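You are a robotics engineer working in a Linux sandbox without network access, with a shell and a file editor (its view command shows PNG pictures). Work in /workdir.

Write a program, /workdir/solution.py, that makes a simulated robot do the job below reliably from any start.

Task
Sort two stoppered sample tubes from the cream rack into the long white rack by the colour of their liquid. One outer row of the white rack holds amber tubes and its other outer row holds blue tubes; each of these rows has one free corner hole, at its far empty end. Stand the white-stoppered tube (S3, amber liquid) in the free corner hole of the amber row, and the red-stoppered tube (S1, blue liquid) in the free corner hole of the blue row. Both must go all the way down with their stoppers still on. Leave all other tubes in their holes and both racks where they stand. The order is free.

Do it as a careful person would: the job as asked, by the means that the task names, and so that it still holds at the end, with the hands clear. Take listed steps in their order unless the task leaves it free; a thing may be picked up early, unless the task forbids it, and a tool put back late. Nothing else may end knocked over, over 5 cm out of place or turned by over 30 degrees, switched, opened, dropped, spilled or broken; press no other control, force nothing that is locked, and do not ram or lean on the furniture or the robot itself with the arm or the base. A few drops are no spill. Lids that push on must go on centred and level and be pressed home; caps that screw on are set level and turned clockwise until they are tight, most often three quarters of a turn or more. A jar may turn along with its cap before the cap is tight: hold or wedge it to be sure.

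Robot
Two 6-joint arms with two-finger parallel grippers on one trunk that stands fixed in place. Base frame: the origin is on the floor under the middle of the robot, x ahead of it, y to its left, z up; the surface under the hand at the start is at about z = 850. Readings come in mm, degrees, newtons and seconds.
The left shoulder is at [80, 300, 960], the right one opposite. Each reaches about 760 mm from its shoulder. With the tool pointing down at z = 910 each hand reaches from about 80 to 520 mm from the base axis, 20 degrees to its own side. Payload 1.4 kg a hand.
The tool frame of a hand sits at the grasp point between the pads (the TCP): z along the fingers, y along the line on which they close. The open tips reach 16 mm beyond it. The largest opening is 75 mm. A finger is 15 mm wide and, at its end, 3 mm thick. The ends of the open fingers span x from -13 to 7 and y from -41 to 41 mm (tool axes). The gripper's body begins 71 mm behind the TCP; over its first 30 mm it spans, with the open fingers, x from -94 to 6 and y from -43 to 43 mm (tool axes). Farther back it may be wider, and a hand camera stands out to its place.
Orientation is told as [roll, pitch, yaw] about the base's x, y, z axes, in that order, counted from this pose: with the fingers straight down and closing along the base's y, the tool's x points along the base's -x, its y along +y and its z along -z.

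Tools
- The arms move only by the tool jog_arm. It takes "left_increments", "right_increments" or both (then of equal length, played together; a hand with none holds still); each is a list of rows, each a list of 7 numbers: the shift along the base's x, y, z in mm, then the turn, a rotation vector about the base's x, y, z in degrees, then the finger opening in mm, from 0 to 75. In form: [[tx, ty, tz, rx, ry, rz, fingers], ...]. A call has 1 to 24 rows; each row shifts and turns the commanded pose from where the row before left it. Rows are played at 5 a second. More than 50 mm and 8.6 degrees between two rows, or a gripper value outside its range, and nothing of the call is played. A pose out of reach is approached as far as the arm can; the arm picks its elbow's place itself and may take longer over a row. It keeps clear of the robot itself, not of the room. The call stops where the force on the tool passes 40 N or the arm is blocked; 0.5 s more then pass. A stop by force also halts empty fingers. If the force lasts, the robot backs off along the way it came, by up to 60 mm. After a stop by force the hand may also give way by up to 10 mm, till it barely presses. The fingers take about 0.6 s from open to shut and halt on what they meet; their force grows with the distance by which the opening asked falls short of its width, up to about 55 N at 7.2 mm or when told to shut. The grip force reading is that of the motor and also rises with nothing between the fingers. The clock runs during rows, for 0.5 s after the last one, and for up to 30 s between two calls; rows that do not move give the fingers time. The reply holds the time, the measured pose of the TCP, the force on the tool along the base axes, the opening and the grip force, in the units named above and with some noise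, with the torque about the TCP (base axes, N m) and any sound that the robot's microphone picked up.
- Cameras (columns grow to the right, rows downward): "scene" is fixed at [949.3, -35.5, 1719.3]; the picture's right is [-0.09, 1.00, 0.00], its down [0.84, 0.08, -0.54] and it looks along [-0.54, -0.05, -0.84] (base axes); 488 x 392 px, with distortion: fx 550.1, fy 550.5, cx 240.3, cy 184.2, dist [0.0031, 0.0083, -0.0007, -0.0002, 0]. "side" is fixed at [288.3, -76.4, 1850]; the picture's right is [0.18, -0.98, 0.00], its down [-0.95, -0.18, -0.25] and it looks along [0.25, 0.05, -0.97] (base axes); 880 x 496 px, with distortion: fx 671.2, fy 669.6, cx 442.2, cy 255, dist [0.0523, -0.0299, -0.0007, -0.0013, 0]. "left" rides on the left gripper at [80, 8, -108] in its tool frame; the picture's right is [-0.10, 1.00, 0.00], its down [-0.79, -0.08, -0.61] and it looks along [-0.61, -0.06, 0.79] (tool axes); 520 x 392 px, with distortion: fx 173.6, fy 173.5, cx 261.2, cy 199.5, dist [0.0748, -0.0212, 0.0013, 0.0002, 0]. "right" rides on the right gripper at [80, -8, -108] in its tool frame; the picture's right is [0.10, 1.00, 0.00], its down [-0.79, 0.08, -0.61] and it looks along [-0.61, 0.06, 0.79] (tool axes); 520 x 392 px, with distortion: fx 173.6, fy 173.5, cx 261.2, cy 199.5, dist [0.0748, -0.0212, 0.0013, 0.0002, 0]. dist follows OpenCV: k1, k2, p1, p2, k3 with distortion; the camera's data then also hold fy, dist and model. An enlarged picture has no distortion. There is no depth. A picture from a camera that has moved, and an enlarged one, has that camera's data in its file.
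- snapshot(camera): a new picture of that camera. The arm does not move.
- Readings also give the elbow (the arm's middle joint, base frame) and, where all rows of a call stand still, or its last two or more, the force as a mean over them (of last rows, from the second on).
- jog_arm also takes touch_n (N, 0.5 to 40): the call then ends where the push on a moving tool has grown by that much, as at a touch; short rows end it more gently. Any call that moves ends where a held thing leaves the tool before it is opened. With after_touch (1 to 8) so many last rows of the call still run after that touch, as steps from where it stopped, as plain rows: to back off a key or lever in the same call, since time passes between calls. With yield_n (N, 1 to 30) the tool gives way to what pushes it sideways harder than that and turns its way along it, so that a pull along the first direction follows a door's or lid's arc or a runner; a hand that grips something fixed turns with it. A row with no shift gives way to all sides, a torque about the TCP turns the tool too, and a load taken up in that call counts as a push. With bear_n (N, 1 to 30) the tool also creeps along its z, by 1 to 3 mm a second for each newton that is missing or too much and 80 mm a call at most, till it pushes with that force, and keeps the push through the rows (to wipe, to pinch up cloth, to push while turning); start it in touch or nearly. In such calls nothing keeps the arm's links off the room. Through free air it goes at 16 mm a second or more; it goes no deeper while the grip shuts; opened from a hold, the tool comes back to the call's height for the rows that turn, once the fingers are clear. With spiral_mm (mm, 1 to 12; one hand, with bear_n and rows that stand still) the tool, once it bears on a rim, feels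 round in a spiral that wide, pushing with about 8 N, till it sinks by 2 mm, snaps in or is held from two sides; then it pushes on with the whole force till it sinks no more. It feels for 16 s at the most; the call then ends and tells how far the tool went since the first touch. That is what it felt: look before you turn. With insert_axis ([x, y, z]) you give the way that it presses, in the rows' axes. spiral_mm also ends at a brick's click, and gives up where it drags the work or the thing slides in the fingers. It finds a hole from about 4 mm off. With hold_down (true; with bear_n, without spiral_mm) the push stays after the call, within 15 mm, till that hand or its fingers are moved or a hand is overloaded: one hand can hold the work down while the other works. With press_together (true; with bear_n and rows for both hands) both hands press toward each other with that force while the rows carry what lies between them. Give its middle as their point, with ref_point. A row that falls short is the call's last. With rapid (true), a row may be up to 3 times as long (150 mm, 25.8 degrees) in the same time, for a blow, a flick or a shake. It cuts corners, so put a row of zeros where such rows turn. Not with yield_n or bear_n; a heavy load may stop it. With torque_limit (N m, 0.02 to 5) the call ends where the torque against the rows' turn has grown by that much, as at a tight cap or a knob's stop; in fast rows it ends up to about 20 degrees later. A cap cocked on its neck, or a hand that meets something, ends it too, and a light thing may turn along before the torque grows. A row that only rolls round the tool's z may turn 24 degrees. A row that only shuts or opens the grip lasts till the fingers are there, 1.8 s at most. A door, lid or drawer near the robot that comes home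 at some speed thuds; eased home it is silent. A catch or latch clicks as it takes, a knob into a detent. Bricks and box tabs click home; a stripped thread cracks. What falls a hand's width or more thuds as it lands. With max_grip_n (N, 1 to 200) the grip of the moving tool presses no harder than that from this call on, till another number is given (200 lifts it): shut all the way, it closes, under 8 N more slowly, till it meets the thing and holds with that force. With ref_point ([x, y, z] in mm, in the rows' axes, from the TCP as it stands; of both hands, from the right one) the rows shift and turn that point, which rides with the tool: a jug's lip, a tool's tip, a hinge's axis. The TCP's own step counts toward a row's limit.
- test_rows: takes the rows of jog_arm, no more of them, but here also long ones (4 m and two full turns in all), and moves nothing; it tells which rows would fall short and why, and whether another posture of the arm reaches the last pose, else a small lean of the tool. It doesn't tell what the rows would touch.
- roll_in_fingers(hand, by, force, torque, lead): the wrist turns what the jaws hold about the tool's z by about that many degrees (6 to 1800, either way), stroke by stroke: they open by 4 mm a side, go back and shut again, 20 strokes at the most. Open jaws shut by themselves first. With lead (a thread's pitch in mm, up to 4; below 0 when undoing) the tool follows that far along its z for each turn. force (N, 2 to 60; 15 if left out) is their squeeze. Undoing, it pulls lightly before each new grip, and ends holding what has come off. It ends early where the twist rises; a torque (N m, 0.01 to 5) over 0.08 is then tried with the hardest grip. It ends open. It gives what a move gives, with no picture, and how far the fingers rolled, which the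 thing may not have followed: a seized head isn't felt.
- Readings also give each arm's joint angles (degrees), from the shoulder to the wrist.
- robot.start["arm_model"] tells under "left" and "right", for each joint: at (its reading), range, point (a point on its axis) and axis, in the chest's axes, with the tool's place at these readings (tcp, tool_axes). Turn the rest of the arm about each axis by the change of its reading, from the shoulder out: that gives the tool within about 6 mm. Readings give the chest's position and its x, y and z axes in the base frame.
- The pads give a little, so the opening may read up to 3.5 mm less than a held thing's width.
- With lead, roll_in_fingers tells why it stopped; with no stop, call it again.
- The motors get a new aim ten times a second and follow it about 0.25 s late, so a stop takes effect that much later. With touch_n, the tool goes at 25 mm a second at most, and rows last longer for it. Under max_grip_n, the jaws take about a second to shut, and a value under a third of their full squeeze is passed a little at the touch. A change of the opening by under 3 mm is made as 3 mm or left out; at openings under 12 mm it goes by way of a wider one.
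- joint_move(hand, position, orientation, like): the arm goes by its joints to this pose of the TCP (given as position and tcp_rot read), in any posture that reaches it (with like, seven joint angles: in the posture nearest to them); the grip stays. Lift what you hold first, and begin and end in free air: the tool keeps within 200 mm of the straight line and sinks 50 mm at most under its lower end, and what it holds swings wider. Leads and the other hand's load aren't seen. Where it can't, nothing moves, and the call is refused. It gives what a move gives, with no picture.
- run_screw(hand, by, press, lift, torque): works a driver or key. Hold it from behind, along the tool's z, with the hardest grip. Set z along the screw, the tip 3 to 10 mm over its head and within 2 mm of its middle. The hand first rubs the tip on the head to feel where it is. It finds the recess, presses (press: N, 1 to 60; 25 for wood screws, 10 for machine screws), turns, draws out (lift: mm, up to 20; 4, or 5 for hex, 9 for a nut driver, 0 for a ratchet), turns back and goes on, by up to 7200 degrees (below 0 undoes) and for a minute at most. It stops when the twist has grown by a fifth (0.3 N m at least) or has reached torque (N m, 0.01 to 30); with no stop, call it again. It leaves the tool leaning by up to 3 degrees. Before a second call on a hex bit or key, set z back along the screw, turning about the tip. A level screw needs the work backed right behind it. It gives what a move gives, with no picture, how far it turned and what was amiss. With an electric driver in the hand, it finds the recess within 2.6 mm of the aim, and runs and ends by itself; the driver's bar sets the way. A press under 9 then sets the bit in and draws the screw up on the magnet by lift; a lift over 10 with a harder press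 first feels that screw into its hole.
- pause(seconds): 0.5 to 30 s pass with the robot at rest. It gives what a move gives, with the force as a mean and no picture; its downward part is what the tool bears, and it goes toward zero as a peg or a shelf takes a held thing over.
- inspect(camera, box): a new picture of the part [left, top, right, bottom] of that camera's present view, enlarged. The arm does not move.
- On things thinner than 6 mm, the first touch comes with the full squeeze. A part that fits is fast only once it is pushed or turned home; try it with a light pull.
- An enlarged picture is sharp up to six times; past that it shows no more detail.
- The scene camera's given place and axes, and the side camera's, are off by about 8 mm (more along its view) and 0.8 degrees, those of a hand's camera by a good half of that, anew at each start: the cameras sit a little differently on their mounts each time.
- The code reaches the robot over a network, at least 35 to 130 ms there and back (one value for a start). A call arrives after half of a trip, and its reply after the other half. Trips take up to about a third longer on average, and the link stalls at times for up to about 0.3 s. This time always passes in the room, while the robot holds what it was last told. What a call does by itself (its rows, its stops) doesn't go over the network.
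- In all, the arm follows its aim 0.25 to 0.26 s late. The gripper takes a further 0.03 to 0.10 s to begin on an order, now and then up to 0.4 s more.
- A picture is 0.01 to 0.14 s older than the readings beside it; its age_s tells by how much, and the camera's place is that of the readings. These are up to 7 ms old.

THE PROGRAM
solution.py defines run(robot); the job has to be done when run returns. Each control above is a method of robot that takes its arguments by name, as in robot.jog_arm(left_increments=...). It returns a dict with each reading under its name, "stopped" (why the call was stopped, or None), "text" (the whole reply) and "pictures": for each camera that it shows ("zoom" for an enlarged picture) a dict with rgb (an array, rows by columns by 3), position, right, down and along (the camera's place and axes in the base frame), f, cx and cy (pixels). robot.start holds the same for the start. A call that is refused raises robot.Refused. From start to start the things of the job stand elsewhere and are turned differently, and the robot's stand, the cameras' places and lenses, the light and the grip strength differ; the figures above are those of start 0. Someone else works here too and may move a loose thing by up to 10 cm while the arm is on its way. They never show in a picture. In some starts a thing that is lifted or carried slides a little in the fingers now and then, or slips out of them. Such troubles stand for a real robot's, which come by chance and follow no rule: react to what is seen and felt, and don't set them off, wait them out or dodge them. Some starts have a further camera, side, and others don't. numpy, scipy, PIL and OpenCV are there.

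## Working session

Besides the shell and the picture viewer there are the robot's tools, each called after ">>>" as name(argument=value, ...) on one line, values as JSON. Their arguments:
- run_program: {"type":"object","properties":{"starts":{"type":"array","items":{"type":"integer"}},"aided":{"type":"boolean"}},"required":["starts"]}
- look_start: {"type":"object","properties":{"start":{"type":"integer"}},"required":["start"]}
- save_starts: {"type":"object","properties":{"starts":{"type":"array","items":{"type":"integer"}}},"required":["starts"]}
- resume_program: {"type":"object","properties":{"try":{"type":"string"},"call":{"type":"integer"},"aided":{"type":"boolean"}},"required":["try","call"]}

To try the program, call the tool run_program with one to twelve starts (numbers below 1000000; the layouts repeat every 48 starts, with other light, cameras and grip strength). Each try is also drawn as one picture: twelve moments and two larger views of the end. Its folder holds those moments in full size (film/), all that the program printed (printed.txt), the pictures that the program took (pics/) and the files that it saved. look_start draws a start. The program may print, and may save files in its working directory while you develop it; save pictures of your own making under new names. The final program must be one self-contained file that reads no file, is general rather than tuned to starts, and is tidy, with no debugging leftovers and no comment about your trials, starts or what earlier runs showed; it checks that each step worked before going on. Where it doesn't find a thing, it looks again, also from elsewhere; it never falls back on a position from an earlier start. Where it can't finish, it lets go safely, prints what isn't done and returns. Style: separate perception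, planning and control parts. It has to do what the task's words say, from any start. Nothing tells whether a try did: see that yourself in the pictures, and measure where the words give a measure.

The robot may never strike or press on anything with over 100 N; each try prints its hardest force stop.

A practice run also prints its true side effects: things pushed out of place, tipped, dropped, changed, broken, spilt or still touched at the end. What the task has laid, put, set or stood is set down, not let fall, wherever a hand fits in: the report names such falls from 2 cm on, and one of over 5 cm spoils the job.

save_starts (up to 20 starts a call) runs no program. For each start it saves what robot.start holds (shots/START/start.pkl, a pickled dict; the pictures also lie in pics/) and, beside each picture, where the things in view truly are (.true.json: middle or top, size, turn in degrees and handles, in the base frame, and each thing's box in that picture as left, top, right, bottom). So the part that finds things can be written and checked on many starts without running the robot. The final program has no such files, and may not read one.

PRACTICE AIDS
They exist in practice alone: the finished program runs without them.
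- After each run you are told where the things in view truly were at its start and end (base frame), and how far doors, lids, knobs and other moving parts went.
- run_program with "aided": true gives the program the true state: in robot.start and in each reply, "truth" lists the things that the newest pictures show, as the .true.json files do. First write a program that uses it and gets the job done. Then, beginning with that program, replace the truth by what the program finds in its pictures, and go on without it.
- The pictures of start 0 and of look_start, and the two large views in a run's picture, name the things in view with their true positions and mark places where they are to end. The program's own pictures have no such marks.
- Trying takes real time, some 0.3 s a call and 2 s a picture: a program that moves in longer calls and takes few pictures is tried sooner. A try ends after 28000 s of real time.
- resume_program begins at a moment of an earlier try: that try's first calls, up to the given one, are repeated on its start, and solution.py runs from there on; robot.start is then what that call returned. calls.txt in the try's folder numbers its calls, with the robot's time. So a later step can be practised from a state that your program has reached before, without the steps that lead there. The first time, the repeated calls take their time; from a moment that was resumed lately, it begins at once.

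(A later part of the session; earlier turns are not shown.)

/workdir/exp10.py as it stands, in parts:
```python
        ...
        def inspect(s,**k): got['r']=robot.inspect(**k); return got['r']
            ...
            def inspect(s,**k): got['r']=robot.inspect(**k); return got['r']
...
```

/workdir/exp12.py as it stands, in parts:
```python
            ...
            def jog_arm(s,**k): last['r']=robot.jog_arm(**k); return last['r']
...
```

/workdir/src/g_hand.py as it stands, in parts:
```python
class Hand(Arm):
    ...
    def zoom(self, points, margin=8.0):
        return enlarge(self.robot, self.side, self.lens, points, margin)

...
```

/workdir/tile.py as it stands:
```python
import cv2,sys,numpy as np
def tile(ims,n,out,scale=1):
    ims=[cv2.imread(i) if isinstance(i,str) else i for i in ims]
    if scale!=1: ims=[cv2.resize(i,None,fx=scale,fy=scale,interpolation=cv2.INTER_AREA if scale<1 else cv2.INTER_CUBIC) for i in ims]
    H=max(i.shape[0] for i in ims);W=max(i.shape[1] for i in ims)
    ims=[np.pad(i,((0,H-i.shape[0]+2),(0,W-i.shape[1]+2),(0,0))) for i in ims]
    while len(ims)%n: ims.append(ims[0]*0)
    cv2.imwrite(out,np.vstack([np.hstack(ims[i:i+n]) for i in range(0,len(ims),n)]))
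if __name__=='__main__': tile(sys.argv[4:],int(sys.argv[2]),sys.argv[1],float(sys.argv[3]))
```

```bash
cd /workdir; cat src/c_perception.py
```

```text
# ----------------------------------------------------------------------------- perception

GOOD_FIT, FAIR_FIT = 0.6, 0.45      # least scores of a rack that is searched for, and of one that is followed


def ramp(value, low, high):
    return np.clip((value - low) / (high - low), 0, 1)


def sample(image, pixels):
    """Values of an image at any array of (u, v) places; zero outside it."""
    flat = np.asarray(pixels, np.float32).reshape(-1, 2)
    padded = np.zeros((-(-max(len(flat), 1) // 1024) * 1024, 2), np.float32)
    padded[:len(flat)] = np.clip(flat, -1e4, 1e4)
    values = cv2.remap(image, padded.reshape(-1, 1024, 2), None, cv2.INTER_LINEAR)
    return values.reshape((-1,) + image.shape[2:])[:len(flat)].reshape(pixels.shape[:-1] + image.shape[2:])


def log_gradients(rgb, blur):
    image = np.log(cv2.GaussianBlur(rgb.astype(np.float32), (0, 0), blur) + 25)
    return [cv2.Sobel(image, cv2.CV_32F, dx, 1 - dx) * (blur / 8) for dx in (1, 0)]


def orientation_field(gx, gy):
    """Edge direction as (cos 2a, sin 2a), of length near one on any clear edge, dark or light."""
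    xx, yy, xy = (gx * gx).sum(-1), (gy * gy).sum(-1), (gx * gy).sum(-1)
    return np.dstack([xx - yy, 2 * xy]) / (xx + yy + 0.018 ** 2)[..., None]


class View:
    """One picture without distortion, with the pose that its camera is said to have."""

    def __init__(self, picture):
        self.rgb = np.ascontiguousarray(picture["rgb"])
        self.size = np.array(self.rgb.shape[1::-1])
        self.f = float(picture["f"])
        self.centre = np.array([picture["cx"], picture["cy"]], float)
        self.pose = frame(np.c_[picture["right"], picture["down"], picture["along"]], picture["position"])
        if "dist" in picture:
            matrix = np.array([[self.f, 0, self.centre[0]], [0, picture["fy"], self.centre[1]], [0, 0, 1]])
            wanted = matrix.copy()
            wanted[1, 1] = self.f
            self.rgb = cv2.undistort(self.rgb, matrix, np.array(picture["dist"], float), None, wanted)
        self.gx, self.gy = log_gradients(self.rgb, 0.9)
        self.field = orientation_field(self.gx, self.gy)
        red, green, blue = np.moveaxis(np.log(cv2.GaussianBlur(self.rgb.astype(np.float32), (0, 0), 0.7) + 12), -1, 0)
        self.colours = np.dstack([
            ramp(blue - np.maximum(red, green), 0.15, 0.45),
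            ramp(red - green, 0.22, 0.38) * ramp(green - blue, 0.12, 0.3),
            ramp(red - green, 0.5, 0.8) * ramp(green - blue, 0.4, 0.2)])

    def pixels(self, points):
        """Where points, given in the camera's frame, lie in the picture."""
        return self.centre + self.f * points[..., :2] / np.maximum(points[..., 2:], 1e-3)

    def inside(self, pixels, margin=3):
        return ((pixels >= margin) & (pixels <= self.size - 1 - margin)).all(-1)

    def outline(self, pose, edges):
        """Pixels and unit normals of edge samples of a thing with this pose in the camera's frame."""
        points = apply(pose, edges[:, :3])
        pixels = self.pixels(points)
        along = unit(self.pixels(points + 0.1 * edges[:, 3:] @ pose[:3, :3].T) - pixels)
        return pixels, along[:, ::-1] * (-1, 1)

    def nearest_edges(self, pixels, normals, reach):
        """For each pixel, how far along its normal the best edge lies, and that edge's clearness (0 to 1)."""
        steps = np.linspace(-reach - 0.7, reach + 0.7, 2 * int(np.ceil(reach * 1.4)) + 3)
        places = pixels[:, None] + steps[:, None] * normals[:, None]
        gx, gy = sample(self.gx, places), sample(self.gy, places)
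        nx, ny = normals[:, None, :1], normals[:, None, 1:]
        across = np.linalg.norm(gx * nx + gy * ny, axis=-1)
        along = np.linalg.norm(gx * ny - gy * nx, axis=-1)
        middle = across[:, 1:-1]
        peak = (middle >= across[:, :-2]) & (middle > across[:, 2:]) & (middle > 2 * along[:, 1:-1])
        clearness = peak * middle ** 2 / (middle ** 2 + 0.015 ** 2)
        best = (clearness * np.exp(-1.2 * (steps[1:-1] / reach) ** 2)).argmax(1)
        rows = np.arange(len(pixels))
        a, b, c = (across[rows, best + i] for i in range(3))
        fraction = np.clip(0.5 * (a - c) / np.minimum(a - 2 * b + c, -1e-9), -0.5, 0.5)
        return steps[best + 1] + fraction * (steps[1] - steps[0]), clearness[rows, best] * self.inside(pixels)


def doubled(normals):
    return np.stack([normals[..., 0] ** 2 - normals[..., 1] ** 2, 2 * normals[..., 0] * normals[..., 1]], -1)


class RackFit:
    """Fits a rack to one picture. Its poses take rack points into the camera's frame."""

    def __init__(self, view, rack, pose, covered=None):
        self.view, self.rack = view, rack
        eye = inverse(pose)[:3, 3]
        pixels = view.pixels(apply(pose, rack.edges[:, :3]))
        margin = -0.15 * view.size[0]
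        shown = ~rack.hidden(rack.edges[:, :3], eye) & view.inside(pixels, margin)
        if covered is not None:
            shown &= ~covered(rack.edges[:, :3], eye)
        self.edges, self.is_rim = rack.edges[shown], rack.is_rim[shown]
        facing = rack.marks[:, :3] + 5.5 * unit((eye - rack.marks[:, :3]) * (1, 1, 0))
        self.marks = np.c_[facing, rack.marks[:, 3:]][~rack.hidden(facing, eye, by_tubes=False)]
        self.middle = self.edges[:, :3].mean(0) if len(self.edges) else np.zeros(3)
        self.scale = view.f / max(apply(pose, self.middle)[2], 50)      # pixels per mm

    def colour_score(self, colours, pixels):
        """How well the colours at the marks' pixels (last but one axis) agree with the marks."""
        weights = self.marks[:, 4]
        values = sample(colours, pixels)[..., np.arange(len(weights)), self.marks[:, 3].astype(int)]
        return values @ weights / max((weights > 0).sum(), 1)

    def score(self, pose):
        """Share of the edges that are found where this pose puts them, and the colours' agreement."""
        pixels, normals = self.view.outline(pose, self.edges)
        inside = self.view.inside(pixels)
        agreement = (sample(self.view.field, pixels) * doubled(normals)).sum(1) * inside
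        edges = agreement.sum() / max(inside.sum(), 0.6 * len(inside), 60)
        return edges + 0.25 * self.colour_score(self.view.colours, self.view.pixels(apply(pose, self.marks[:, :3])))

    def refine(self, pose, reaches, spread=(15.0, 0.06), every=1):
        """Pulls the model's edges onto the picture's; spread (mm, rad) is how far the pose may be off."""
        view, edges = self.view, self.edges[::every]
        trust = np.where(self.is_rim[::every], 1.0, 0.5)
        prior = np.diag(np.repeat(1 / np.square(spread), 3))
        moved = np.zeros(6)
        for reach in reaches:
            reach = max(reach * self.scale, 1.5)
            pixels, normals = view.outline(pose, edges)
            gaps, clearness = view.nearest_edges(pixels, normals, reach)
            points, centre = apply(pose, edges[:, :3]), apply(pose, self.middle)
            depth = np.maximum(points[:, 2:], 1.0)
            slope = np.c_[normals, -(normals * points[:, :2] / depth).sum(1)] * view.f / depth
            jacobian = np.c_[slope, np.cross(points - centre, slope)]
            step = np.zeros(6)
            for width in (reach / 1.5, reach / 3, reach / 4):
                weights = trust * clearness / (1 + ((gaps - jacobian @ step) / width) ** 2) / (3 * reach) ** 2 * 4
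                information = jacobian.T @ (jacobian * weights[:, None]) + prior
                step = np.linalg.solve(information, jacobian.T @ (weights * gaps) - prior @ moved)
            pose, moved = nudge(step, centre) @ pose, moved + step
        return pose

    def guesses(self, pose, swing, count):
        """The likeliest poses if the camera is turned by up to swing and stands a little elsewhere."""
        view, edges = self.view, self.edges[::max(1, len(self.edges) // 260)]
        field = cv2.GaussianBlur(view.field, (0, 0), max(1.1 * self.scale, 0.8))
        colours = cv2.GaussianBlur(view.colours, (0, 0), max(2.0 * self.scale, 0.8))
        centre = apply(pose, self.middle)
        sight = unit(centre)
        side = unit(np.cross(sight, (0, 1, 0)))
        axes = np.array([side, np.cross(sight, side), sight])
        half = int(np.ceil(swing * np.linalg.norm(centre) / 2.2))
        grid = np.stack(np.meshgrid(*[np.linspace(-swing, swing, 2 * half + 1)] * 2), -1)
        pans = Rotation.from_rotvec(grid.reshape(-1, 2) @ axes[:2]).as_matrix().astype(np.float32)
        variants = [np.zeros(4)]
        if swing > 0.04:
            variants += [np.array(v) for v in itertools.product((-.04, .04), (-.04, .04), (-.04, 0, .04), (-.03, .03))]
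        found = []
        for variant in variants:
            start = nudge(np.r_[variant[3] * centre, variant[:3] @ axes], centre) @ pose
            wanted = doubled(view.outline(start, edges)[1]).astype(np.float32)
            points = apply(start, np.r_[edges[:, :3], self.marks[:, :3]]).astype(np.float32)
            pixels = view.pixels(points @ pans.transpose(0, 2, 1))
            scores = sample(field, pixels[:, :len(edges)]).reshape(len(pans), -1) @ wanted.ravel() / len(edges)
            scores = (scores + 0.15 * self.colour_score(colours, pixels[:, len(edges):])).reshape(grid.shape[:2])
            peaks = np.flatnonzero(scores == ndimage.maximum_filter(scores, 3))
            found += [(scores.flat[i], frame(pans[i].astype(float)) @ start)
                      for i in peaks[np.argsort(-scores.flat[peaks])[:3]]]
        return [pose for _, pose in sorted(found, key=lambda entry: -entry[0])[:count]]


def fit_rack(view, rack, pose, swing, covered=None):
    """The rack's pose in the camera's frame, near the given one, and the score of that fit."""
    fit = RackFit(view, rack, pose, covered)
    if len(fit.edges) < 60:
        return pose, 0.0
    starts = fit.guesses(pose, swing, 10 if swing > 0.04 else 3) if swing else [pose]
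    every = max(1, len(fit.edges) // 500)
    best = max((fit.refine(start, (3, 3, 2, 2, 1.2), every=every) for start in starts), key=fit.score)
    fit = RackFit(view, rack, best, covered)
    while swing:
        shifts = [(0, side * rack.pitch[1], 0) for side in (-1, 1)] + [(side * rack.pitch[0], 0, 0) for side in (-1, 1)]
        rival = max((fit.refine(best @ frame(None, shift), (2, 1.2), every=every) for shift in shifts), key=fit.score)
        if fit.score(rival) < fit.score(best) + 0.005:
            break
        best = rival
    fit = RackFit(view, rack, best, covered)
    best = fit.refine(best, (2, 1.5, 1.0, 0.8, 0.6))
    return best, fit.score(best)


def standing(pose):
    """The nearest pose of a thing that stands level on the table."""
    yaw = np.arctan2(pose[1, 0] - pose[0, 1], pose[0, 0] + pose[1, 1])
    return frame(turn(yaw * UP), (*pose[:2, 3], TABLE_Z))


def scan_table(view, rack, count, area=((200, -520), (1000, 680)), cell=2.0):
    """Likely places of a rack anywhere on the table: matches its top plate in a view from above."""
    x, y = (np.arange(low, high, cell) for low, high in zip(*area))
    plane = np.stack(np.broadcast_arrays(x[None], y[:, None], TABLE_Z + rack.top), -1)
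    pixels = view.pixels(apply(inverse(view.pose), plane))
    field = orientation_field(*log_gradients(sample(view.rgb, pixels), 0.6))
    field *= ndimage.binary_erosion(view.inside(pixels), iterations=2)[..., None]
    spectrum = fft.fft2(field[..., 0] + 1j * field[..., 1])
    edges = rack.edges[np.abs(rack.edges[:, 2] - rack.top) < 0.01]
    best, best_yaw = np.full(field.shape[:2], -1.0), np.zeros(field.shape[:2])
    for yaw in np.arange(0, np.pi, 1.6 * cell / rack.size[1]):
        spin = turn(yaw * UP)[:2, :2]
        columns, rows = np.rint(edges[:, :2] @ spin.T / cell).astype(int).T
        template = np.zeros(field.shape[:2], np.complex64)
        np.add.at(template, (rows, columns), -((edges[:, 3:5] @ spin.T) @ (1, 1j)) ** 2)
        match = fft.ifft2(spectrum * np.conj(fft.fft2(template))).real / len(edges)
        best_yaw[match > best] = yaw
        best = np.maximum(best, match)
    peaks = np.argwhere(best == ndimage.maximum_filter(best, 25))
    peaks = peaks[np.argsort(-best[tuple(peaks.T)])[:count]]
    return [(best[row, column], frame(turn(best_yaw[row, column] * UP), (x[column], y[row], TABLE_Z)))
            for row, column in peaks]


def find_mount(view, mount, opening):
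    """The camera's pose on the tool, from where the two dark fingertips show; None if they don't."""
    tips = np.array([[FINGER_EDGE, side * (opening / 2 + 1.8), FINGER_REACH] for side in (-1, 1)])
    grey = cv2.GaussianBlur(view.rgb.max(2), (0, 0), 1.0)
    dark = cv2.threshold(grey, 0, 1, cv2.THRESH_BINARY_INV + cv2.THRESH_OTSU)[1]
    labels = cv2.connectedComponents(dark)[1]
    found = []
    for tip in tips:
        face = tip - list(itertools.product((0, 8, 16), (-4, 0, 4), (20, 26, 32)))
        columns, rows = np.clip(view.pixels(apply(inverse(mount), face)), 0, view.size - 1).astype(int).T
        votes = np.bincount(labels[rows, columns], minlength=2)[1:]
        if not votes.any():
            return None
        finger = np.argwhere(labels == votes.argmax() + 1)[:, ::-1]
        end, stem = view.pixels(apply(inverse(mount), [tip, tip - (0, 0, 10)]))
        height = finger @ unit(end - stem)
        found.append(finger[height > height.max() - 2.5].mean(0))

    def misses(origin):
        return (view.pixels(apply(inverse(frame(mount[:3, :3], origin)), tips)) - found).ravel()

    fit = optimize.least_squares(misses, mount[:3, 3])
    if np.abs(fit.fun).max() > 0.008 * view.f or np.linalg.norm(fit.x - mount[:3, 3]) > 16:
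        return None
    return frame(mount[:3, :3], fit.x)


class TubeFit:
    """Fits a stoppered tube to several pictures.

    Each sight is a view with its camera's pose; all poses are in one frame. The spread tells how far the
    tube may be off along and about the axes of the pivot, a pose in that frame.
    """

    def __init__(self, sights, colour, pose, pivot, spread, hidden=None):
        self.colour, self.start, self.pivot, self.spread = colour, pose, pivot, np.asarray(spread, float)
        self.sights = []
        for view, camera in sights:
            eye = apply(inverse(pose), camera[:3, 3])
            edges, marks = tube_edges(eye), liquid_marks(eye)
            if hidden is not None:
                edges, marks = (part[~hidden(apply(pose, part[:, :3]), camera[:3, 3])] for part in (edges, marks))
            self.sights.append((view, inverse(camera), edges, marks, view.f / np.linalg.norm(eye - 50 * UP)))

    def pose(self, step):
        return self.pivot @ nudge(step) @ inverse(self.pivot) @ self.start

    def scores(self, steps, sights, blur=0.0):
        """How well edges and colour agree with the sights after each of these steps (blur in mm)."""
        spins = Rotation.from_rotvec(steps[:, 3:]).as_matrix().astype(np.float32)
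        local = inverse(self.pivot) @ self.start
        edge_sum, edge_count, colour_sum, colour_count = 0.0, 0.0, 0.0, 0.0
        for view, to_camera, edges, marks, scale in sights:
            field, colours = view.field, np.ascontiguousarray(view.colours[..., self.colour])
            if blur:
                field, colours = (cv2.GaussianBlur(image, (0, 0), blur * scale) for image in (field, colours))
                field *= np.sqrt(max(blur * scale, 1))
            points = apply(local, np.r_[edges[:, :3], marks[:, :3]]) @ spins.transpose(0, 2, 1) + steps[:, None, :3]
            pixels = view.pixels(apply(to_camera @ self.pivot, points))
            inside = view.inside(pixels)
            wanted = doubled(view.outline(to_camera @ self.start, edges)[1])
            edge_sum += ((sample(field, pixels[:, :len(edges)]) * wanted).sum(-1) * inside[:, :len(edges)]).sum(1)
            colour_sum += sample(colours, pixels[:, len(edges):]) @ marks[:, 3]
            edge_count += inside[:, :len(edges)].sum(1).mean()
            colour_count += (inside[:, len(edges):] @ (marks[:, 3] > 0).astype(float)).mean()
        return edge_sum / max(edge_count, 30), colour_sum / max(colour_count, 15)

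    def merit(self, steps, blur=0.0):
        edges, colour = self.scores(steps, self.sights, blur)
        return edges + 0.4 * colour - 0.004 * ((steps / self.spread) ** 2).sum(1)

    def refine(self, step, reaches):
        """Pulls the tube's edges onto those of the pictures."""
        prior = np.diag(1 / self.spread ** 2)
        for reach in reaches:
            pose, rows, gaps, trust = self.pose(step), [], [], []
            for view, to_camera, edges, _, scale in self.sights:
                pixels, normals = view.outline(to_camera @ pose, edges)
                gap, clearness = view.nearest_edges(pixels, normals, max(reach * scale, 1.0))
                points = apply(to_camera @ pose, edges[:, :3])
                slope = np.c_[normals, -(normals * points[:, :2] / points[:, 2:]).sum(1)] * view.f / points[:, 2:]
                slope = slope @ (to_camera @ self.pivot)[:3, :3] / scale
                arms = apply(inverse(self.pivot) @ pose, edges[:, :3]) - step[:3]
                rows.append(np.c_[slope, np.cross(arms, slope)])
                gaps.append(gap / scale)
                trust.append(clearness / (0.3 ** 2 + (1.5 / scale) ** 2 + reach ** 2))
            jacobian, gaps, trust = np.vstack(rows), np.concatenate(gaps), np.concatenate(trust)
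            change = np.zeros(6)
            for width in (reach, reach / 1.5, reach / 2):
                weights = trust / (1 + ((gaps - jacobian @ change) / width) ** 2)
                information = jacobian.T @ (jacobian * weights[:, None]) + prior
                change = np.linalg.solve(information, jacobian.T @ (weights * gaps) - prior @ step)
            step = step + change
        return step

    def best(self):
        """The tube's pose, the score of its edges in the worst sight, and that of its colour."""
        dice = np.random.default_rng(0)
        steps, spread = np.zeros((1, 6)), self.spread
        for blur, kept in ((1.6, 30), (1.0, 20), (0.6, 12), (0.4, 6)):
            steps = np.r_[steps, steps[dice.integers(len(steps), size=900)] + dice.normal(size=(900, 6)) * spread]
            steps = steps[np.argsort(-self.merit(steps, blur))[:kept]]
            spread = np.minimum(self.spread, blur * np.repeat([0.9, 0.016], 3))
        steps = np.array([self.refine(step, (1.0, 0.7, 0.5, 0.4, 0.3)) for step in (np.zeros(6), *steps)])
        step = steps[None, self.merit(steps).argmax()]
        edges = min(self.scores(step, [sight])[0][0] for sight in self.sights)
        return self.pose(step[0]), edges, self.scores(step, self.sights)[1][0]


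def hole_evidence(view, rack, pose, hole):
    """How much a hole seems to hold a tube, a stopper, and each colour (all about 0 to 1)."""
    foot = np.r_[hole, rack.seat]
    eye = inverse(pose)[:3, 3]
    tube = pose @ frame(None, foot)
    side = np.cross(UP, unit((eye - foot) * (1, 1, 0)))
    glass = [line_samples(x * side + 62 * UP, x * side + 98 * UP, 3.0) for x in (-5.7, 5.7)]
    glass += [ring_samples(0, 0, TUBE_LENGTH, 5.8, 20)]
    stopper = tube_edges(eye - foot)
    leans = [frame(turn((a, b, 0))) for a, b in itertools.product(np.linspace(-0.027, 0.027, 7), repeat=2)]
    shapes = []
    for edges in (np.vstack(glass), stopper[stopper[:, 2] > 92]):
        outlines = (view.outline(tube @ lean, edges) for lean in leans)
        shapes.append(max((sample(view.field, pixels) * doubled(normals)).sum(1).mean() for pixels, normals in outlines))
    liquid = foot + [x * side + z * UP for x in (-3, 0, 3) for z in range(12, 52, 3)]
    liquid = liquid[~rack.hidden(liquid, eye, by_tubes=False)]
    head = foot + [x * side + z * UP for x in (-3, 0, 3) for z in (103, 106, 109)]
    blue, amber, _ = sample(view.colours, view.pixels(apply(pose, liquid))).sum(0) / max(len(liquid), 6)
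    return *shapes, blue, amber, sample(view.colours, view.pixels(apply(pose, head)))[:, RED].mean()


def read_rack(view, rack, pose):
    """The holes that hold a tube, and of those the hole of each sample that is seen, by its liquid's colour."""
    holes = [tuple(hole) for hole in rack.holes.reshape(-1, 2)]
    glass, stopper, blue, amber, red = np.array([hole_evidence(view, rack, pose, hole) for hole in holes]).T
    likeness = {BLUE: stopper + 0.5 * red + 0.3 * blue, AMBER: stopper - 0.5 * red + 0.3 * amber}
    samples = {colour: holes[scores.argmax()] for colour, scores in likeness.items()
               if scores.max() > 0.5 and (red[scores.argmax()] > 0.4) == (colour == BLUE)}
    return [hole for hole, score in zip(holes, glass) if score > 0.38 or hole in samples.values()], samples


class HoleCentre:
    """Where a hole's middle is felt to be, against where it is seen, from the places that a tube takes in it."""

    def __init__(self):
        self.grid = np.stack(np.meshgrid(*[np.arange(-2.5, 2.55, 0.1)] * 2, indexing="ij"), -1)
        self.belief = np.exp(-0.5 * (self.grid ** 2).sum(-1) / 0.6 ** 2)

    def note(self, place, nearest, farthest):
        """Takes in that the middle lies within this range of distances from a place."""
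        distance = np.linalg.norm(self.grid - place, axis=-1)
        self.belief *= 0.05 + np.exp(-0.5 * ((distance - np.clip(distance, nearest, farthest)) / 0.3) ** 2)
        self.belief /= self.belief.max()

    def aim(self):
        return self.grid.reshape(-1, 2)[ndimage.gaussian_filter(self.belief, 4.0).argmax()]


def enlarge(robot, camera, lens, points, margin=8.0):
    """An enlarged picture of points that are given in the camera's frame; lens is any whole view of that camera."""
    pixels = np.clip(lens.pixels(points), 0, lens.size)
    low, high = pixels.min(0) - margin, pixels.max(0) + margin
    half = lens.size / 2 * np.clip(((high - low) / lens.size).max(), 1 / 6, 1)
    middle = np.clip((low + high) / 2, half, lens.size - half)
    box = [*map(float, middle - half), *map(float, middle + half)]
    return View(robot.inspect(camera=camera, box=box)["pictures"]["zoom"])


def best_model(view, models, pose, swing):
    """Fits each model of a rack, either way round if there are several: the best score, its model and its pose."""
    ways = [pose @ frame(turn(half_turns * np.pi * UP)) for half_turns in range(len(models))]
    fits = [(rack, *fit_rack(view, rack, way, swing)) for rack, way in itertools.product(models, ways)]
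    rack, pose, score = max(fits, key=lambda fit: fit[2])
    return score, rack, pose


def search_rack(robot, camera, whole, models):
    """Looks for a rack all over a camera's whole view: its score, the model that fits, and its pose in the camera."""
    best = (0.0, None, None)
    for _, guess in scan_table(whole, models[0], 3):
        guess = inverse(whole.pose) @ guess
        view = enlarge(robot, camera, whole, apply(guess, models[0].corners))
        swing = min(12.0 / np.linalg.norm(guess[:3, 3]), 0.04)
        best = max(best, best_model(view, models, guess, swing), key=lambda entry: entry[0])
        if best[0] > GOOD_FIT:
            break
    return best
```

```bash
cd /workdir; ls runs/026_start12 runs/026_start12/film; tail -n 8 runs/026_start12/calls.txt | cut -c1-400; tail -n 8 runs/026_start0/calls.txt | cut -c1-400; cat pc.py; grep -E "plan" runs/026_start{12,0,4,26}/log.txt
```

```text
runs/026_start12:
calls.txt
film
film.png
log.txt
pics
printed.txt
solution.py

runs/026_start12/film:
00_0s.png
01_11s.png
02_23s.png
03_42s.png
04_55s.png
05_66s.png
06_78s.png
07_91s.png
08_105s.png
09_124s.png
10_139s.png
11_151s.png
137 140.8 s inspect
138 142.8 s jog_arm
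139 142.9 s inspect
140 144.2 s jog_arm
141 144.3 s inspect
142 145.7 s jog_arm
143 147.1 s jog_arm
144 150.6 s jog_arm
138 137.1 s inspect
139 138.7 s jog_arm
140 138.7 s inspect
141 140.0 s jog_arm
142 140.0 s inspect
143 141.2 s jog_arm
144 142.6 s jog_arm
145 146.2 s jog_arm
"""tile the pictures taken at given call numbers: pc.py RUN scale cols call..."""
import sys,glob,cv2,re
from tile import tile
def pics(run):
    calls=[l.split() for l in open(run+'/calls.txt') if re.match(r'\d+ ',l)]
    ids=[int(c[0]) for c in calls if c[3] in('inspect','snapshot')]
    files=sorted(f for f in glob.glob(run+'/pics/*.png') if '/000_' not in f)
    files.sort(key=lambda f:int(f.split('/')[-1].split('_')[0]))
    assert len(ids)==len(files),(len(ids),len(files))
    return dict(zip(ids,files))
if __name__=='__main__':
    ims=[]; run=None
    for a in sys.argv[3:]:
        if not a.isdigit(): run='runs/'+a; P=pics(run); continue
        im=cv2.imread(P[int(a)])
        if 'scene' not in P[int(a)] and 'side' not in P[int(a)]: im=im[::-1,::-1].copy()
        cv2.putText(im,a,(4,16),0,.55,(0,255,0),2); ims.append(im)
    tile(ims,int(sys.argv[2]),'v/a.png',float(sys.argv[1]))
runs/026_start12/log.txt:[19] plan left (5, 70, 0, 8)
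runs/026_start12/log.txt:[19] plan right (34, 80, -24, 0)
runs/026_start12/log.txt:[23] plan left (5, 70, 0, 8)
runs/026_start0/log.txt:[19] plan left (13, 70, 0, 24)
runs/026_start0/log.txt:[19] plan right (10, 70, -24, 0)
runs/026_start0/log.txt:[24] plan right (11, 70, -24, 0)
runs/026_start4/log.txt:[19] plan left (7, 68, 0, -16)
runs/026_start4/log.txt:[19] plan right (11, 70, -24, 0)
runs/026_start4/log.txt:[23] plan left (7, 68, 0, -16)
runs/026_start4/log.txt:[128] plan left None
runs/026_start4/log.txt:[128] plan right (6, 68, -8, 0)
runs/026_start4/log.txt:[133] plan right (6, 68, -8, 0)
runs/026_start26/log.txt:[19] plan left (5, 70, -8, 0)
runs/026_start26/log.txt:[19] plan right None
runs/026_start26/log.txt:[23] plan left (5, 70, -8, 0)
runs/026_start26/log.txt:[178] plan left (6, 68, 0, 0)
runs/026_start26/log.txt:[178] plan right None
runs/026_start26/log.txt:[182] plan left (6, 68, 0, 0)
```

```bash
cd /workdir; cp solution.py solution_dbg_bak.py; cat > solution.py <<'EOF'
import numpy as np, time
def run(robot):
    side='left'
    def show(tag,r):
        t=r.get('truth') or []
        t=t['things'] if isinstance(t,dict) else t
        print(tag,r[side+'_position'],r[side+'_tcp_rot'],r[side+'_wrist_force'],r[side+'_gripper_width'],[(x['name'][:6],x['centre'],x.get('turn')) for x in t if 'rack' in x['name'] and 'white' in x['name'] or x['name']=='sample tube'])
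    def look(tag):
        r=robot.inspect(camera='right',box=[190,130,330,236]); show(tag,r)
    show('start',robot.start)
    look('a')
    for o in (16,20,26):
        t=time.time(); r=robot.jog_arm(left_increments=[[0,0,0,0,0,0,o]]*2); print(round(time.time()-t))
        look(o)
        if time.time()-t>25: return
    for k in range(6):
        t=time.time(); r=robot.jog_arm(left_increments=[[-2.3,0.3,5.2,0,0,0,26]]); print(round(time.time()-t))
        look(k)
        if time.time()-t>25: return
EOF
```

```text
(no output)
```

>>> resume_program(try="026_start12", call=141, aided=true)

```text
start 12: the program crashed; ended at 144 s after 0 calls; force stops 0; side effects: sample is still touched; picture: runs/027_start12/film.png
truly, at the start (base frame, mm): sample tube middle [487.0, 251.0, 905.0], turned -90.0 degrees; white rack back row hole 15 top [697.0, -109.0, 887.0], turned -90.0 degrees; sample tube middle [487.0, 303.0, 905.0], turned -90.0 degrees; white rack front row hole 1 top [631.0, 103.0, 887.0], turned -90.0 degrees; tube stopper middle [487.0, 303.0, 957.0], turned -90.0 degrees; tube stopper middle [487.0, 251.0, 957.0], turned -90.0 degrees; cream tube rack middle [500.0, 237.0, 881.0], turned -90.0 degrees; glass test tube middle [512.0, 276.0, 905.0], turned -90.0 degrees; glass test tube middle [512.0, 225.0, 905.0], turned -90.0 degrees; blank tube middle [487.0, 173.0, 905.0], turned -90.0 degrees; glass test tube middle [633.0, -109.0, 937.0], turned -90.0 degrees; glass test tube middle [633.0, -94.0, 937.0], turned -90.0 degrees; glass test tube middle [633.0, -79.0, 937.0], turned -90.0 degrees; glass test tube middle [633.0, -64.0, 937.0], turned -90.0 degrees; glass test tube middle [632.0, -48.0, 937.0], turned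 -90.0 degrees; glass test tube middle [632.0, -33.0, 937.0], turned -90.0 degrees
truly, at the end (base frame, mm): sample tube middle [485.0, 251.0, 905.0], turned -88.0 degrees; white rack back row hole 15 top [697.0, -109.0, 887.0], turned -90.0 degrees; sample tube middle [631.0, 103.0, 947.0], turned -101.0 degrees; white rack front row hole 1 top [631.0, 103.0, 887.0], turned -90.0 degrees; tube stopper middle [631.0, 103.0, 999.0], turned -101.0 degrees; glass test tube middle [697.0, 104.0, 937.0], turned -90.0 degrees; glass test tube middle [697.0, 89.0, 937.0], turned -90.0 degrees; glass test tube middle [697.0, 74.0, 937.0], turned -90.0 degrees; glass test tube middle [697.0, 58.0, 937.0], turned -90.0 degrees; glass test tube middle [697.0, 43.0, 937.0], turned -90.0 degrees; glass test tube middle [697.0, 28.0, 937.0], turned -90.0 degrees; glass test tube middle [697.0, 13.0, 937.0], turned -90.0 degrees; glass test tube middle [632.0, -18.0, 937.0], turned -90.0 degrees; glass test tube middle [697.0, -2.0, 937.0], turned -90.0 degrees; white test tube rack middle [664.0, 6.0, 908.0], turned -90.0 degrees; glass test tube middle [632.0, -33.0, 937.0], turned -90.0 degrees
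truly, parts that move: vortex mixer speed dial turns from 0 (shut) to 140 (open) degrees: 0 at the start, 0 to 0 on the way, 0 at the end; vortex mixer mode dial turns from 0 (shut) to 100 (open) degrees: 50 at the start, 50 to 50 on the way, 50 at the end; vortex mixer cup slides from 0 (shut) to 3 (open) mm: -0 at the start, -0 to -0 on the way, -0 at the end; controller power switch turns from -9 (shut) to 9 (open) degrees: -9 at the start, -9 to -9 on the way, -9 at the end; colorimeter power switch turns from -9 (shut) to 9 (open) degrees: -9 at the start, -9 to -9 on the way, -9 at the end
Traceback (most recent call last):
  File "solution.py", line 10, in run
    show('start',robot.start)
    ~~~~^^^^^^^^^^^^^^^^^^^^^
  File "solution.py", line 7, in show
    print(tag,r[side+'_position'],r[side+'_tcp_rot'],r[side+'_wrist_force'],r[side+'_gripper_width'],[(x['name'][:6],x['centre'],x.get('turn')) for x in t if 'rack' in x['name'] and 'white' in x['name'] or x['name']=='sample tube'])
                                                                                                                     ~^^^^^^^^^^
KeyError: 'centre'
```

```bash
cd /workdir; sed -i "s/x\['centre'\],x.get('turn')/x.get('centre') or x.get('middle') or x.get('top')/; s/if 'rack' in x\['name'\] and 'white' in x\['name'\] or/if x['name']=='white test tube rack' or 'hole 1 ' in x['name']+' ' or/" solution.py; grep -n "centre" solution.py
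```

```text
7:        print(tag,r[side+'_position'],r[side+'_tcp_rot'],r[side+'_wrist_force'],r[side+'_gripper_width'],[(x['name'][:6],x.get('centre') or x.get('middle') or x.get('top')) for x in t if x['name']=='white test tube rack' or 'hole 1 ' in x['name']+' ' or x['name']=='sample tube'])
```

>>> resume_program(try="026_start12", call=141, aided=true)

```text
start 12: the program crashed; ended at 145 s after 1 calls; force stops 0; side effects: sample is still touched; picture: runs/028_start12/film.png
truly, at the start (base frame, mm): sample tube middle [487.0, 251.0, 905.0], turned -90.0 degrees; white rack back row hole 15 top [697.0, -109.0, 887.0], turned -90.0 degrees; sample tube middle [487.0, 303.0, 905.0], turned -90.0 degrees; white rack front row hole 1 top [631.0, 103.0, 887.0], turned -90.0 degrees; tube stopper middle [487.0, 303.0, 957.0], turned -90.0 degrees; tube stopper middle [487.0, 251.0, 957.0], turned -90.0 degrees; cream tube rack middle [500.0, 237.0, 881.0], turned -90.0 degrees; glass test tube middle [512.0, 276.0, 905.0], turned -90.0 degrees; glass test tube middle [512.0, 225.0, 905.0], turned -90.0 degrees; blank tube middle [487.0, 173.0, 905.0], turned -90.0 degrees; glass test tube middle [633.0, -109.0, 937.0], turned -90.0 degrees; glass test tube middle [633.0, -94.0, 937.0], turned -90.0 degrees; glass test tube middle [633.0, -79.0, 937.0], turned -90.0 degrees; glass test tube middle [633.0, -64.0, 937.0], turned -90.0 degrees; glass test tube middle [632.0, -48.0, 937.0], turned -90.0 degrees; glass test tube middle [632.0, -33.0, 937.0], turned -90.0 degrees
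truly, at the end (base frame, mm): sample tube middle [485.0, 251.0, 905.0], turned -88.0 degrees; white rack back row hole 15 top [697.0, -109.0, 887.0], turned -90.0 degrees; sample tube middle [631.0, 103.0, 947.0], turned -101.0 degrees; white rack front row hole 1 top [631.0, 103.0, 887.0], turned -90.0 degrees; tube stopper middle [631.0, 103.0, 999.0], turned -101.0 degrees; glass test tube middle [697.0, 104.0, 937.0], turned -90.0 degrees; glass test tube middle [697.0, 89.0, 937.0], turned -90.0 degrees; glass test tube middle [697.0, 74.0, 937.0], turned -90.0 degrees; glass test tube middle [697.0, 58.0, 937.0], turned -90.0 degrees; glass test tube middle [697.0, 43.0, 937.0], turned -90.0 degrees; glass test tube middle [697.0, 28.0, 937.0], turned -90.0 degrees; glass test tube middle [697.0, 13.0, 937.0], turned -90.0 degrees; glass test tube middle [632.0, -18.0, 937.0], turned -90.0 degrees; glass test tube middle [697.0, -2.0, 937.0], turned -90.0 degrees; white test tube rack middle [664.0, 6.0, 908.0], turned -90.0 degrees; glass test tube middle [632.0, -33.0, 937.0], turned -90.0 degrees
start [625.1, 106.3, 972.5] [2.6, -68.1, -12.8] [-0.5, 0.3, 0.7] 11.8 [('sample', [485.0, 251.0, 905.0]), ('sample', [631.0, 103.0, 947.0]), ('white ', [631.0, 103.0, 887.0]), ('white ', [664.0, 6.0, 908.0])]
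Traceback (most recent call last):
  File "solution.py", line 11, in run
    look('a')
    ~~~~^^^^^
  File "solution.py", line 9, in look
    r=robot.inspect(camera='right',box=[190,130,330,236]); show(tag,r)
                                                           ~~~~^^^^^^^
  File "solution.py", line 7, in show
    print(tag,r[side+'_position'],r[side+'_tcp_rot'],r[side+'_wrist_force'],r[side+'_gripper_width'],[(x['name'][:6],x.get('centre') or x.get('middle') or x.get('top')) for x in t if x['name']=='white test tube rack' or 'hole 1 ' in x['name']+' ' or x['name']=='sample tube'])
              ~^^^^^^^^^^^^^^^^^^
KeyError: 'left_position'
```

```bash
cd /workdir; cat > solution.py <<'EOF'
import numpy as np, time
def run(robot):
    side='left'
    def show(tag,r):
        print(tag,r[side+'_position'],r[side+'_tcp_rot'],r[side+'_wrist_force'],r[side+'_gripper_width'],end=' ')
    def look(tag):
        r=robot.inspect(camera='right',box=[190,130,330,236])
        t=r.get('truth') or []
        t=t['things'] if isinstance(t,dict) else t
        print([(x['name'][:6],x.get('centre') or x.get('middle') or x.get('top')) for x in t if x['name']=='white test tube rack' or 'hole 1 ' in x['name']+' ' or x['name']=='sample tube'])
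    show('start',robot.start)
    look('a')
    for o in (16,20,26):
        t=time.time(); r=robot.jog_arm(left_increments=[[0,0,0,0,0,0,o]]*2); show(round(time.time()-t),r)
        look(o)
        if time.time()-t>25: return
    for k in range(6):
        t=time.time(); r=robot.jog_arm(left_increments=[[-2.3,0.3,5.2,0,0,0,26]]); show(round(time.time()-t),r)
        look(k)
        if time.time()-t>25: return
EOF
```

```text
(no output)
```

>>> resume_program(try="026_start12", call=141, aided=true)

```text
start 12: the program ran to its end; ended at 155 s after 19 calls; force stops 0; side effects: none; picture: runs/029_start12/film.png
truly, at the start (base frame, mm): sample tube middle [487.0, 251.0, 905.0], turned -90.0 degrees; white rack back row hole 15 top [697.0, -109.0, 887.0], turned -90.0 degrees; sample tube middle [487.0, 303.0, 905.0], turned -90.0 degrees; white rack front row hole 1 top [631.0, 103.0, 887.0], turned -90.0 degrees; tube stopper middle [487.0, 303.0, 957.0], turned -90.0 degrees; tube stopper middle [487.0, 251.0, 957.0], turned -90.0 degrees; cream tube rack middle [500.0, 237.0, 881.0], turned -90.0 degrees; glass test tube middle [512.0, 276.0, 905.0], turned -90.0 degrees; glass test tube middle [512.0, 225.0, 905.0], turned -90.0 degrees; blank tube middle [487.0, 173.0, 905.0], turned -90.0 degrees; glass test tube middle [633.0, -109.0, 937.0], turned -90.0 degrees; glass test tube middle [633.0, -94.0, 937.0], turned -90.0 degrees; glass test tube middle [633.0, -79.0, 937.0], turned -90.0 degrees; glass test tube middle [633.0, -64.0, 937.0], turned -90.0 degrees; glass test tube middle [632.0, -48.0, 937.0], turned -90.0 degrees; glass test tube middle [632.0, -33.0, 937.0], turned -90.0 degrees
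truly, at the end (base frame, mm): sample tube middle [485.0, 251.0, 905.0], turned -88.0 degrees; white rack back row hole 15 top [697.0, -109.0, 887.0], turned -90.0 degrees; sample tube middle [632.0, 103.0, 937.0], turned -101.0 degrees; white rack front row hole 1 top [631.0, 103.0, 887.0], turned -90.0 degrees; tube stopper middle [632.0, 102.0, 989.0], turned -101.0 degrees; glass test tube middle [697.0, 104.0, 937.0], turned -90.0 degrees; glass test tube middle [697.0, 89.0, 937.0], turned -90.0 degrees; glass test tube middle [697.0, 74.0, 937.0], turned -90.0 degrees; glass test tube middle [697.0, 58.0, 937.0], turned -90.0 degrees; glass test tube middle [697.0, 43.0, 937.0], turned -90.0 degrees; glass test tube middle [697.0, 28.0, 937.0], turned -90.0 degrees; glass test tube middle [632.0, -18.0, 937.0], turned -90.0 degrees; glass test tube middle [697.0, 13.0, 937.0], turned -90.0 degrees; glass test tube middle [697.0, -2.0, 937.0], turned -90.0 degrees; glass test tube middle [632.0, -33.0, 937.0], turned -90.0 degrees; white test tube rack middle [664.0, 6.0, 908.0], turned -90.0 degrees
start [625.1, 106.3, 972.5] [2.6, -68.1, -12.8] [-0.5, 0.3, 0.7] 11.8 [('sample', [485.0, 251.0, 905.0]), ('sample', [631.0, 103.0, 947.0]), ('white ', [631.0, 103.0, 887.0]), ('white ', [664.0, 6.0, 908.0])]
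1 [625.4, 106.3, 972.0] [2.6, -68.0, -12.8] [-3.2, 1.7, 0.6] 15.8 [('sample', [485.0, 251.0, 905.0]), ('sample', [632.0, 103.0, 937.0]), ('white ', [631.0, 103.0, 887.0]), ('white ', [664.0, 6.0, 908.0])]
1 [626.4, 105.7, 973.7] [2.4, -68.6, -12.6] [0.5, 0.9, 1.7] 19.7 [('sample', [485.0, 251.0, 905.0]), ('sample', [632.0, 103.0, 937.0]), ('white ', [631.0, 103.0, 887.0]), ('white ', [664.0, 6.0, 908.0])]
1 [626.2, 105.6, 973.2] [2.5, -68.4, -12.7] [-3.2, 2.4, -0.2] 25.6 [('sample', [485.0, 251.0, 905.0]), ('sample', [632.0, 103.0, 937.0]), ('white ', [631.0, 103.0, 887.0]), ('white ', [664.0, 6.0, 908.0])]
1 [625.0, 106.1, 971.6] [2.7, -67.9, -12.9] [3.0, 0.0, -0.1] 25.6 [('sample', [485.0, 251.0, 905.0]), ('sample', [632.0, 103.0, 937.0]), ('white ', [631.0, 103.0, 887.0]), ('white ', [664.0, 6.0, 908.0])]
1 [623.7, 105.6, 971.4] [2.8, -67.7, -13.1] [6.6, -2.5, 0.3] 25.6 [('sample', [485.0, 251.0, 905.0]), ('sample', [632.0, 103.0, 937.0]), ('white ', [631.0, 103.0, 887.0]), ('white ', [664.0, 6.0, 908.0])]
1 [621.7, 105.7, 976.9] [2.8, -67.8, -13.1] [4.1, -1.1, -0.4] 25.6 [('sample', [485.0, 251.0, 905.0]), ('sample', [632.0, 103.0, 937.0]), ('white ', [631.0, 103.0, 887.0]), ('white ', [664.0, 6.0, 908.0])]
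1 [619.0, 105.9, 983.1] [2.8, -67.8, -13.1] [4.4, -0.8, -0.5] 25.6 [('sample', [485.0, 251.0, 905.0]), ('sample', [632.0, 103.0, 937.0]), ('white ', [631.0, 103.0, 887.0]), ('white ', [664.0, 6.0, 908.0])]
1 [616.3, 106.4, 987.5] [2.9, -67.7, -13.3] [4.9, -2.0, -1.4] 25.6 [('sample', [485.0, 251.0, 905.0]), ('sample', [632.0, 103.0, 937.0]), ('white ', [631.0, 103.0, 887.0]), ('white ', [664.0, 6.0, 908.0])]
1 [614.1, 107.2, 992.5] [3.0, -67.7, -13.3] [8.5, -3.1, -0.5] 25.6 [('sample', [485.0, 251.0, 905.0]), ('sample', [632.0, 103.0, 937.0]), ('white ', [631.0, 103.0, 887.0]), ('white ', [664.0, 6.0, 908.0])]
```

```bash
cd /workdir; cat > solution.py <<'EOF'
import numpy as np, time
def run(robot):
    side='left'
    def show(tag,r):
        print(tag,r[side+'_position'],r[side+'_tcp_rot'],r[side+'_wrist_force'],r[side+'_gripper_width'],end=' ')
    def look(tag):
        r=robot.inspect(camera='right',box=[210,150,310,226])
        t=r.get('truth') or []
        t=t['things'] if isinstance(t,dict) else t
        print([(x['name'][:6],x.get('centre') or x.get('middle') or x.get('top')) for x in t if x['name']=='white test tube rack' or 'hole 1 ' in x['name']+' ' or x['name']=='sample tube'])
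    look('a')
    t=time.time(); r=robot.jog_arm(left_increments=[[0,0,0,0,0,0,26]]*2); show(round(time.time()-t),r)
    look(1)
    t=time.time(); r=robot.pause(seconds=1.5); show(round(time.time()-t),r)
    look(1)
    if time.time()-t>25: return
    t=time.time(); r=robot.jog_arm(left_increments=[[-4.5,1,10.6,0,0,0,26]]*4); show(round(time.time()-t),r)
    look(2)
EOF
```

```text
(no output)
```

>>> resume_program(try="026_start12", call=141, aided=true)

```text
start 12: the program ran to its end; ended at 150 s after 7 calls; force stops 0; side effects: spilled 25 ml or g; something was spilt; picture: runs/030_start12/film.png
truly, at the start (base frame, mm): sample tube middle [487.0, 251.0, 905.0], turned -90.0 degrees; white rack back row hole 15 top [697.0, -109.0, 887.0], turned -90.0 degrees; sample tube middle [487.0, 303.0, 905.0], turned -90.0 degrees; white rack front row hole 1 top [631.0, 103.0, 887.0], turned -90.0 degrees; tube stopper middle [487.0, 303.0, 957.0], turned -90.0 degrees; tube stopper middle [487.0, 251.0, 957.0], turned -90.0 degrees; cream tube rack middle [500.0, 237.0, 881.0], turned -90.0 degrees; glass test tube middle [512.0, 276.0, 905.0], turned -90.0 degrees; glass test tube middle [512.0, 225.0, 905.0], turned -90.0 degrees; blank tube middle [487.0, 173.0, 905.0], turned -90.0 degrees; glass test tube middle [633.0, -109.0, 937.0], turned -90.0 degrees; glass test tube middle [633.0, -94.0, 937.0], turned -90.0 degrees; glass test tube middle [633.0, -79.0, 937.0], turned -90.0 degrees; glass test tube middle [633.0, -64.0, 937.0], turned -90.0 degrees; glass test tube middle [632.0, -48.0, 937.0], turned -90.0 degrees; glass test tube middle [632.0, -33.0, 937.0], turned -90.0 degrees
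truly, at the end (base frame, mm): sample tube middle [485.0, 251.0, 905.0], turned -88.0 degrees; white rack back row hole 15 top [697.0, -109.0, 887.0], turned -90.0 degrees; sample tube middle [632.0, 103.0, 937.0], turned -101.0 degrees; white rack front row hole 1 top [632.0, 103.0, 887.0], turned -90.0 degrees; tube stopper middle [633.0, 102.0, 989.0], turned -101.0 degrees; glass test tube middle [696.0, 89.0, 937.0], turned -108.0 degrees; glass test tube middle [698.0, 106.0, 937.0], turned -17.0 degrees; glass test tube middle [696.0, 75.0, 939.0], turned -90.0 degrees; glass test tube middle [696.0, 60.0, 937.0], turned -90.0 degrees; glass test tube middle [696.0, 42.0, 937.0], turned -101.0 degrees; glass test tube middle [696.0, 23.0, 937.0], turned -36.0 degrees; glass test tube middle [631.0, -19.0, 939.0], turned -72.0 degrees; glass test tube middle [696.0, 7.0, 938.0], turned -72.0 degrees; glass test tube middle [632.0, -31.0, 938.0], turned -36.0 degrees; glass test tube middle [696.0, -6.0, 937.0], turned -108.0 degrees; white test tube rack middle [664.0, 6.0, 908.0], turned -90.0 degrees
[('sample', [485.0, 251.0, 905.0]), ('sample', [631.0, 103.0, 947.0]), ('white ', [631.0, 103.0, 887.0]), ('white ', [664.0, 6.0, 908.0])]
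1 [625.4, 106.3, 972.0] [2.6, -68.0, -12.8] [-3.2, 1.7, 0.6] 25.6 [('sample', [485.0, 251.0, 905.0]), ('sample', [632.0, 103.0, 937.0]), ('white ', [631.0, 103.0, 887.0]), ('white ', [664.0, 6.0, 908.0])]
1 [625.4, 106.3, 971.9] [2.6, -68.0, -12.8] [-2.4, 1.7, 0.5] 25.6 [('sample', [485.0, 251.0, 905.0]), ('sample', [632.0, 103.0, 937.0]), ('white ', [631.0, 103.0, 887.0]), ('white ', [664.0, 6.0, 908.0])]
29 [609.6, 109.3, 1002.5] [2.9, -67.5, -13.3] [4.2, -1.1, -0.8] 25.6 [('sample', [485.0, 251.0, 905.0]), ('sample', [632.0, 103.0, 937.0]), ('white ', [632.0, 103.0, 887.0]), ('white ', [664.0, 6.0, 908.0])]
```

```bash
cd /workdir; ls runs/030_start12/pics | tail; python -c "
import cv2,glob
from tile import tile
fs=sorted(glob.glob('runs/030_start12/pics/*zoom.png'))[-4:]
print(fs)
tile([cv2.imread(f)[::-1,::-1].copy() for f in (fs[0],fs[1],fs[3])],3,'v/a.png',1.0)
"
```

```text
165_zoom.json
165_zoom.png
166_zoom.json
166_zoom.png
168_zoom.json
168_zoom.png
170_zoom.json
170_zoom.png
172_zoom.json
172_zoom.png
['runs/030_start12/pics/166_zoom.png', 'runs/030_start12/pics/168_zoom.png', 'runs/030_start12/pics/170_zoom.png', 'runs/030_start12/pics/172_zoom.png']
```

View /workdir/v/a.png

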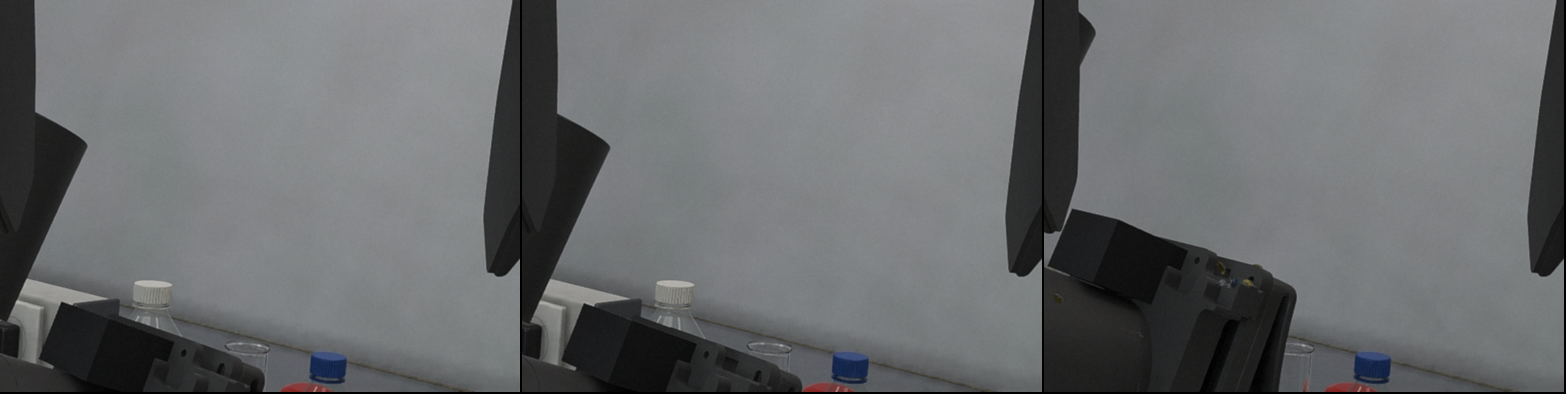

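```bash
cd /workdir; cat > solution.py <<'EOF'
import numpy as np, time
def run(robot):
    side='left'
    def show(tag,r):
        print(tag,r[side+'_position'],r[side+'_tcp_rot'],r[side+'_wrist_force'],r[side+'_gripper_width'],end=' ')
    def look(tag):
        r=robot.inspect(camera='right',box=[215,85,315,160])
        robot.inspect(camera='left',box=[170,100,350,236])
        t=r.get('truth') or []
        t=t['things'] if isinstance(t,dict) else t
        print([(x['name'][:6],x.get('centre') or x.get('middle') or x.get('top')) for x in t if x['name']=='white test tube rack' or 'hole 1 ' in x['name']+' ' or x['name']=='sample tube'])
    t=time.time(); r=robot.jog_arm(left_increments=[[0,0,0,0,0,0,26]]*2); show(round(time.time()-t),r)
    look(1)
    for k in range(3):
        t=time.time(); r=robot.jog_arm(left_increments=[[-4.5,1,10.6,0,0,0,26]]*1); show(round(time.time()-t),r)
        look(2)
        if time.time()-t>15: return
EOF
```

```text
(no output)
```

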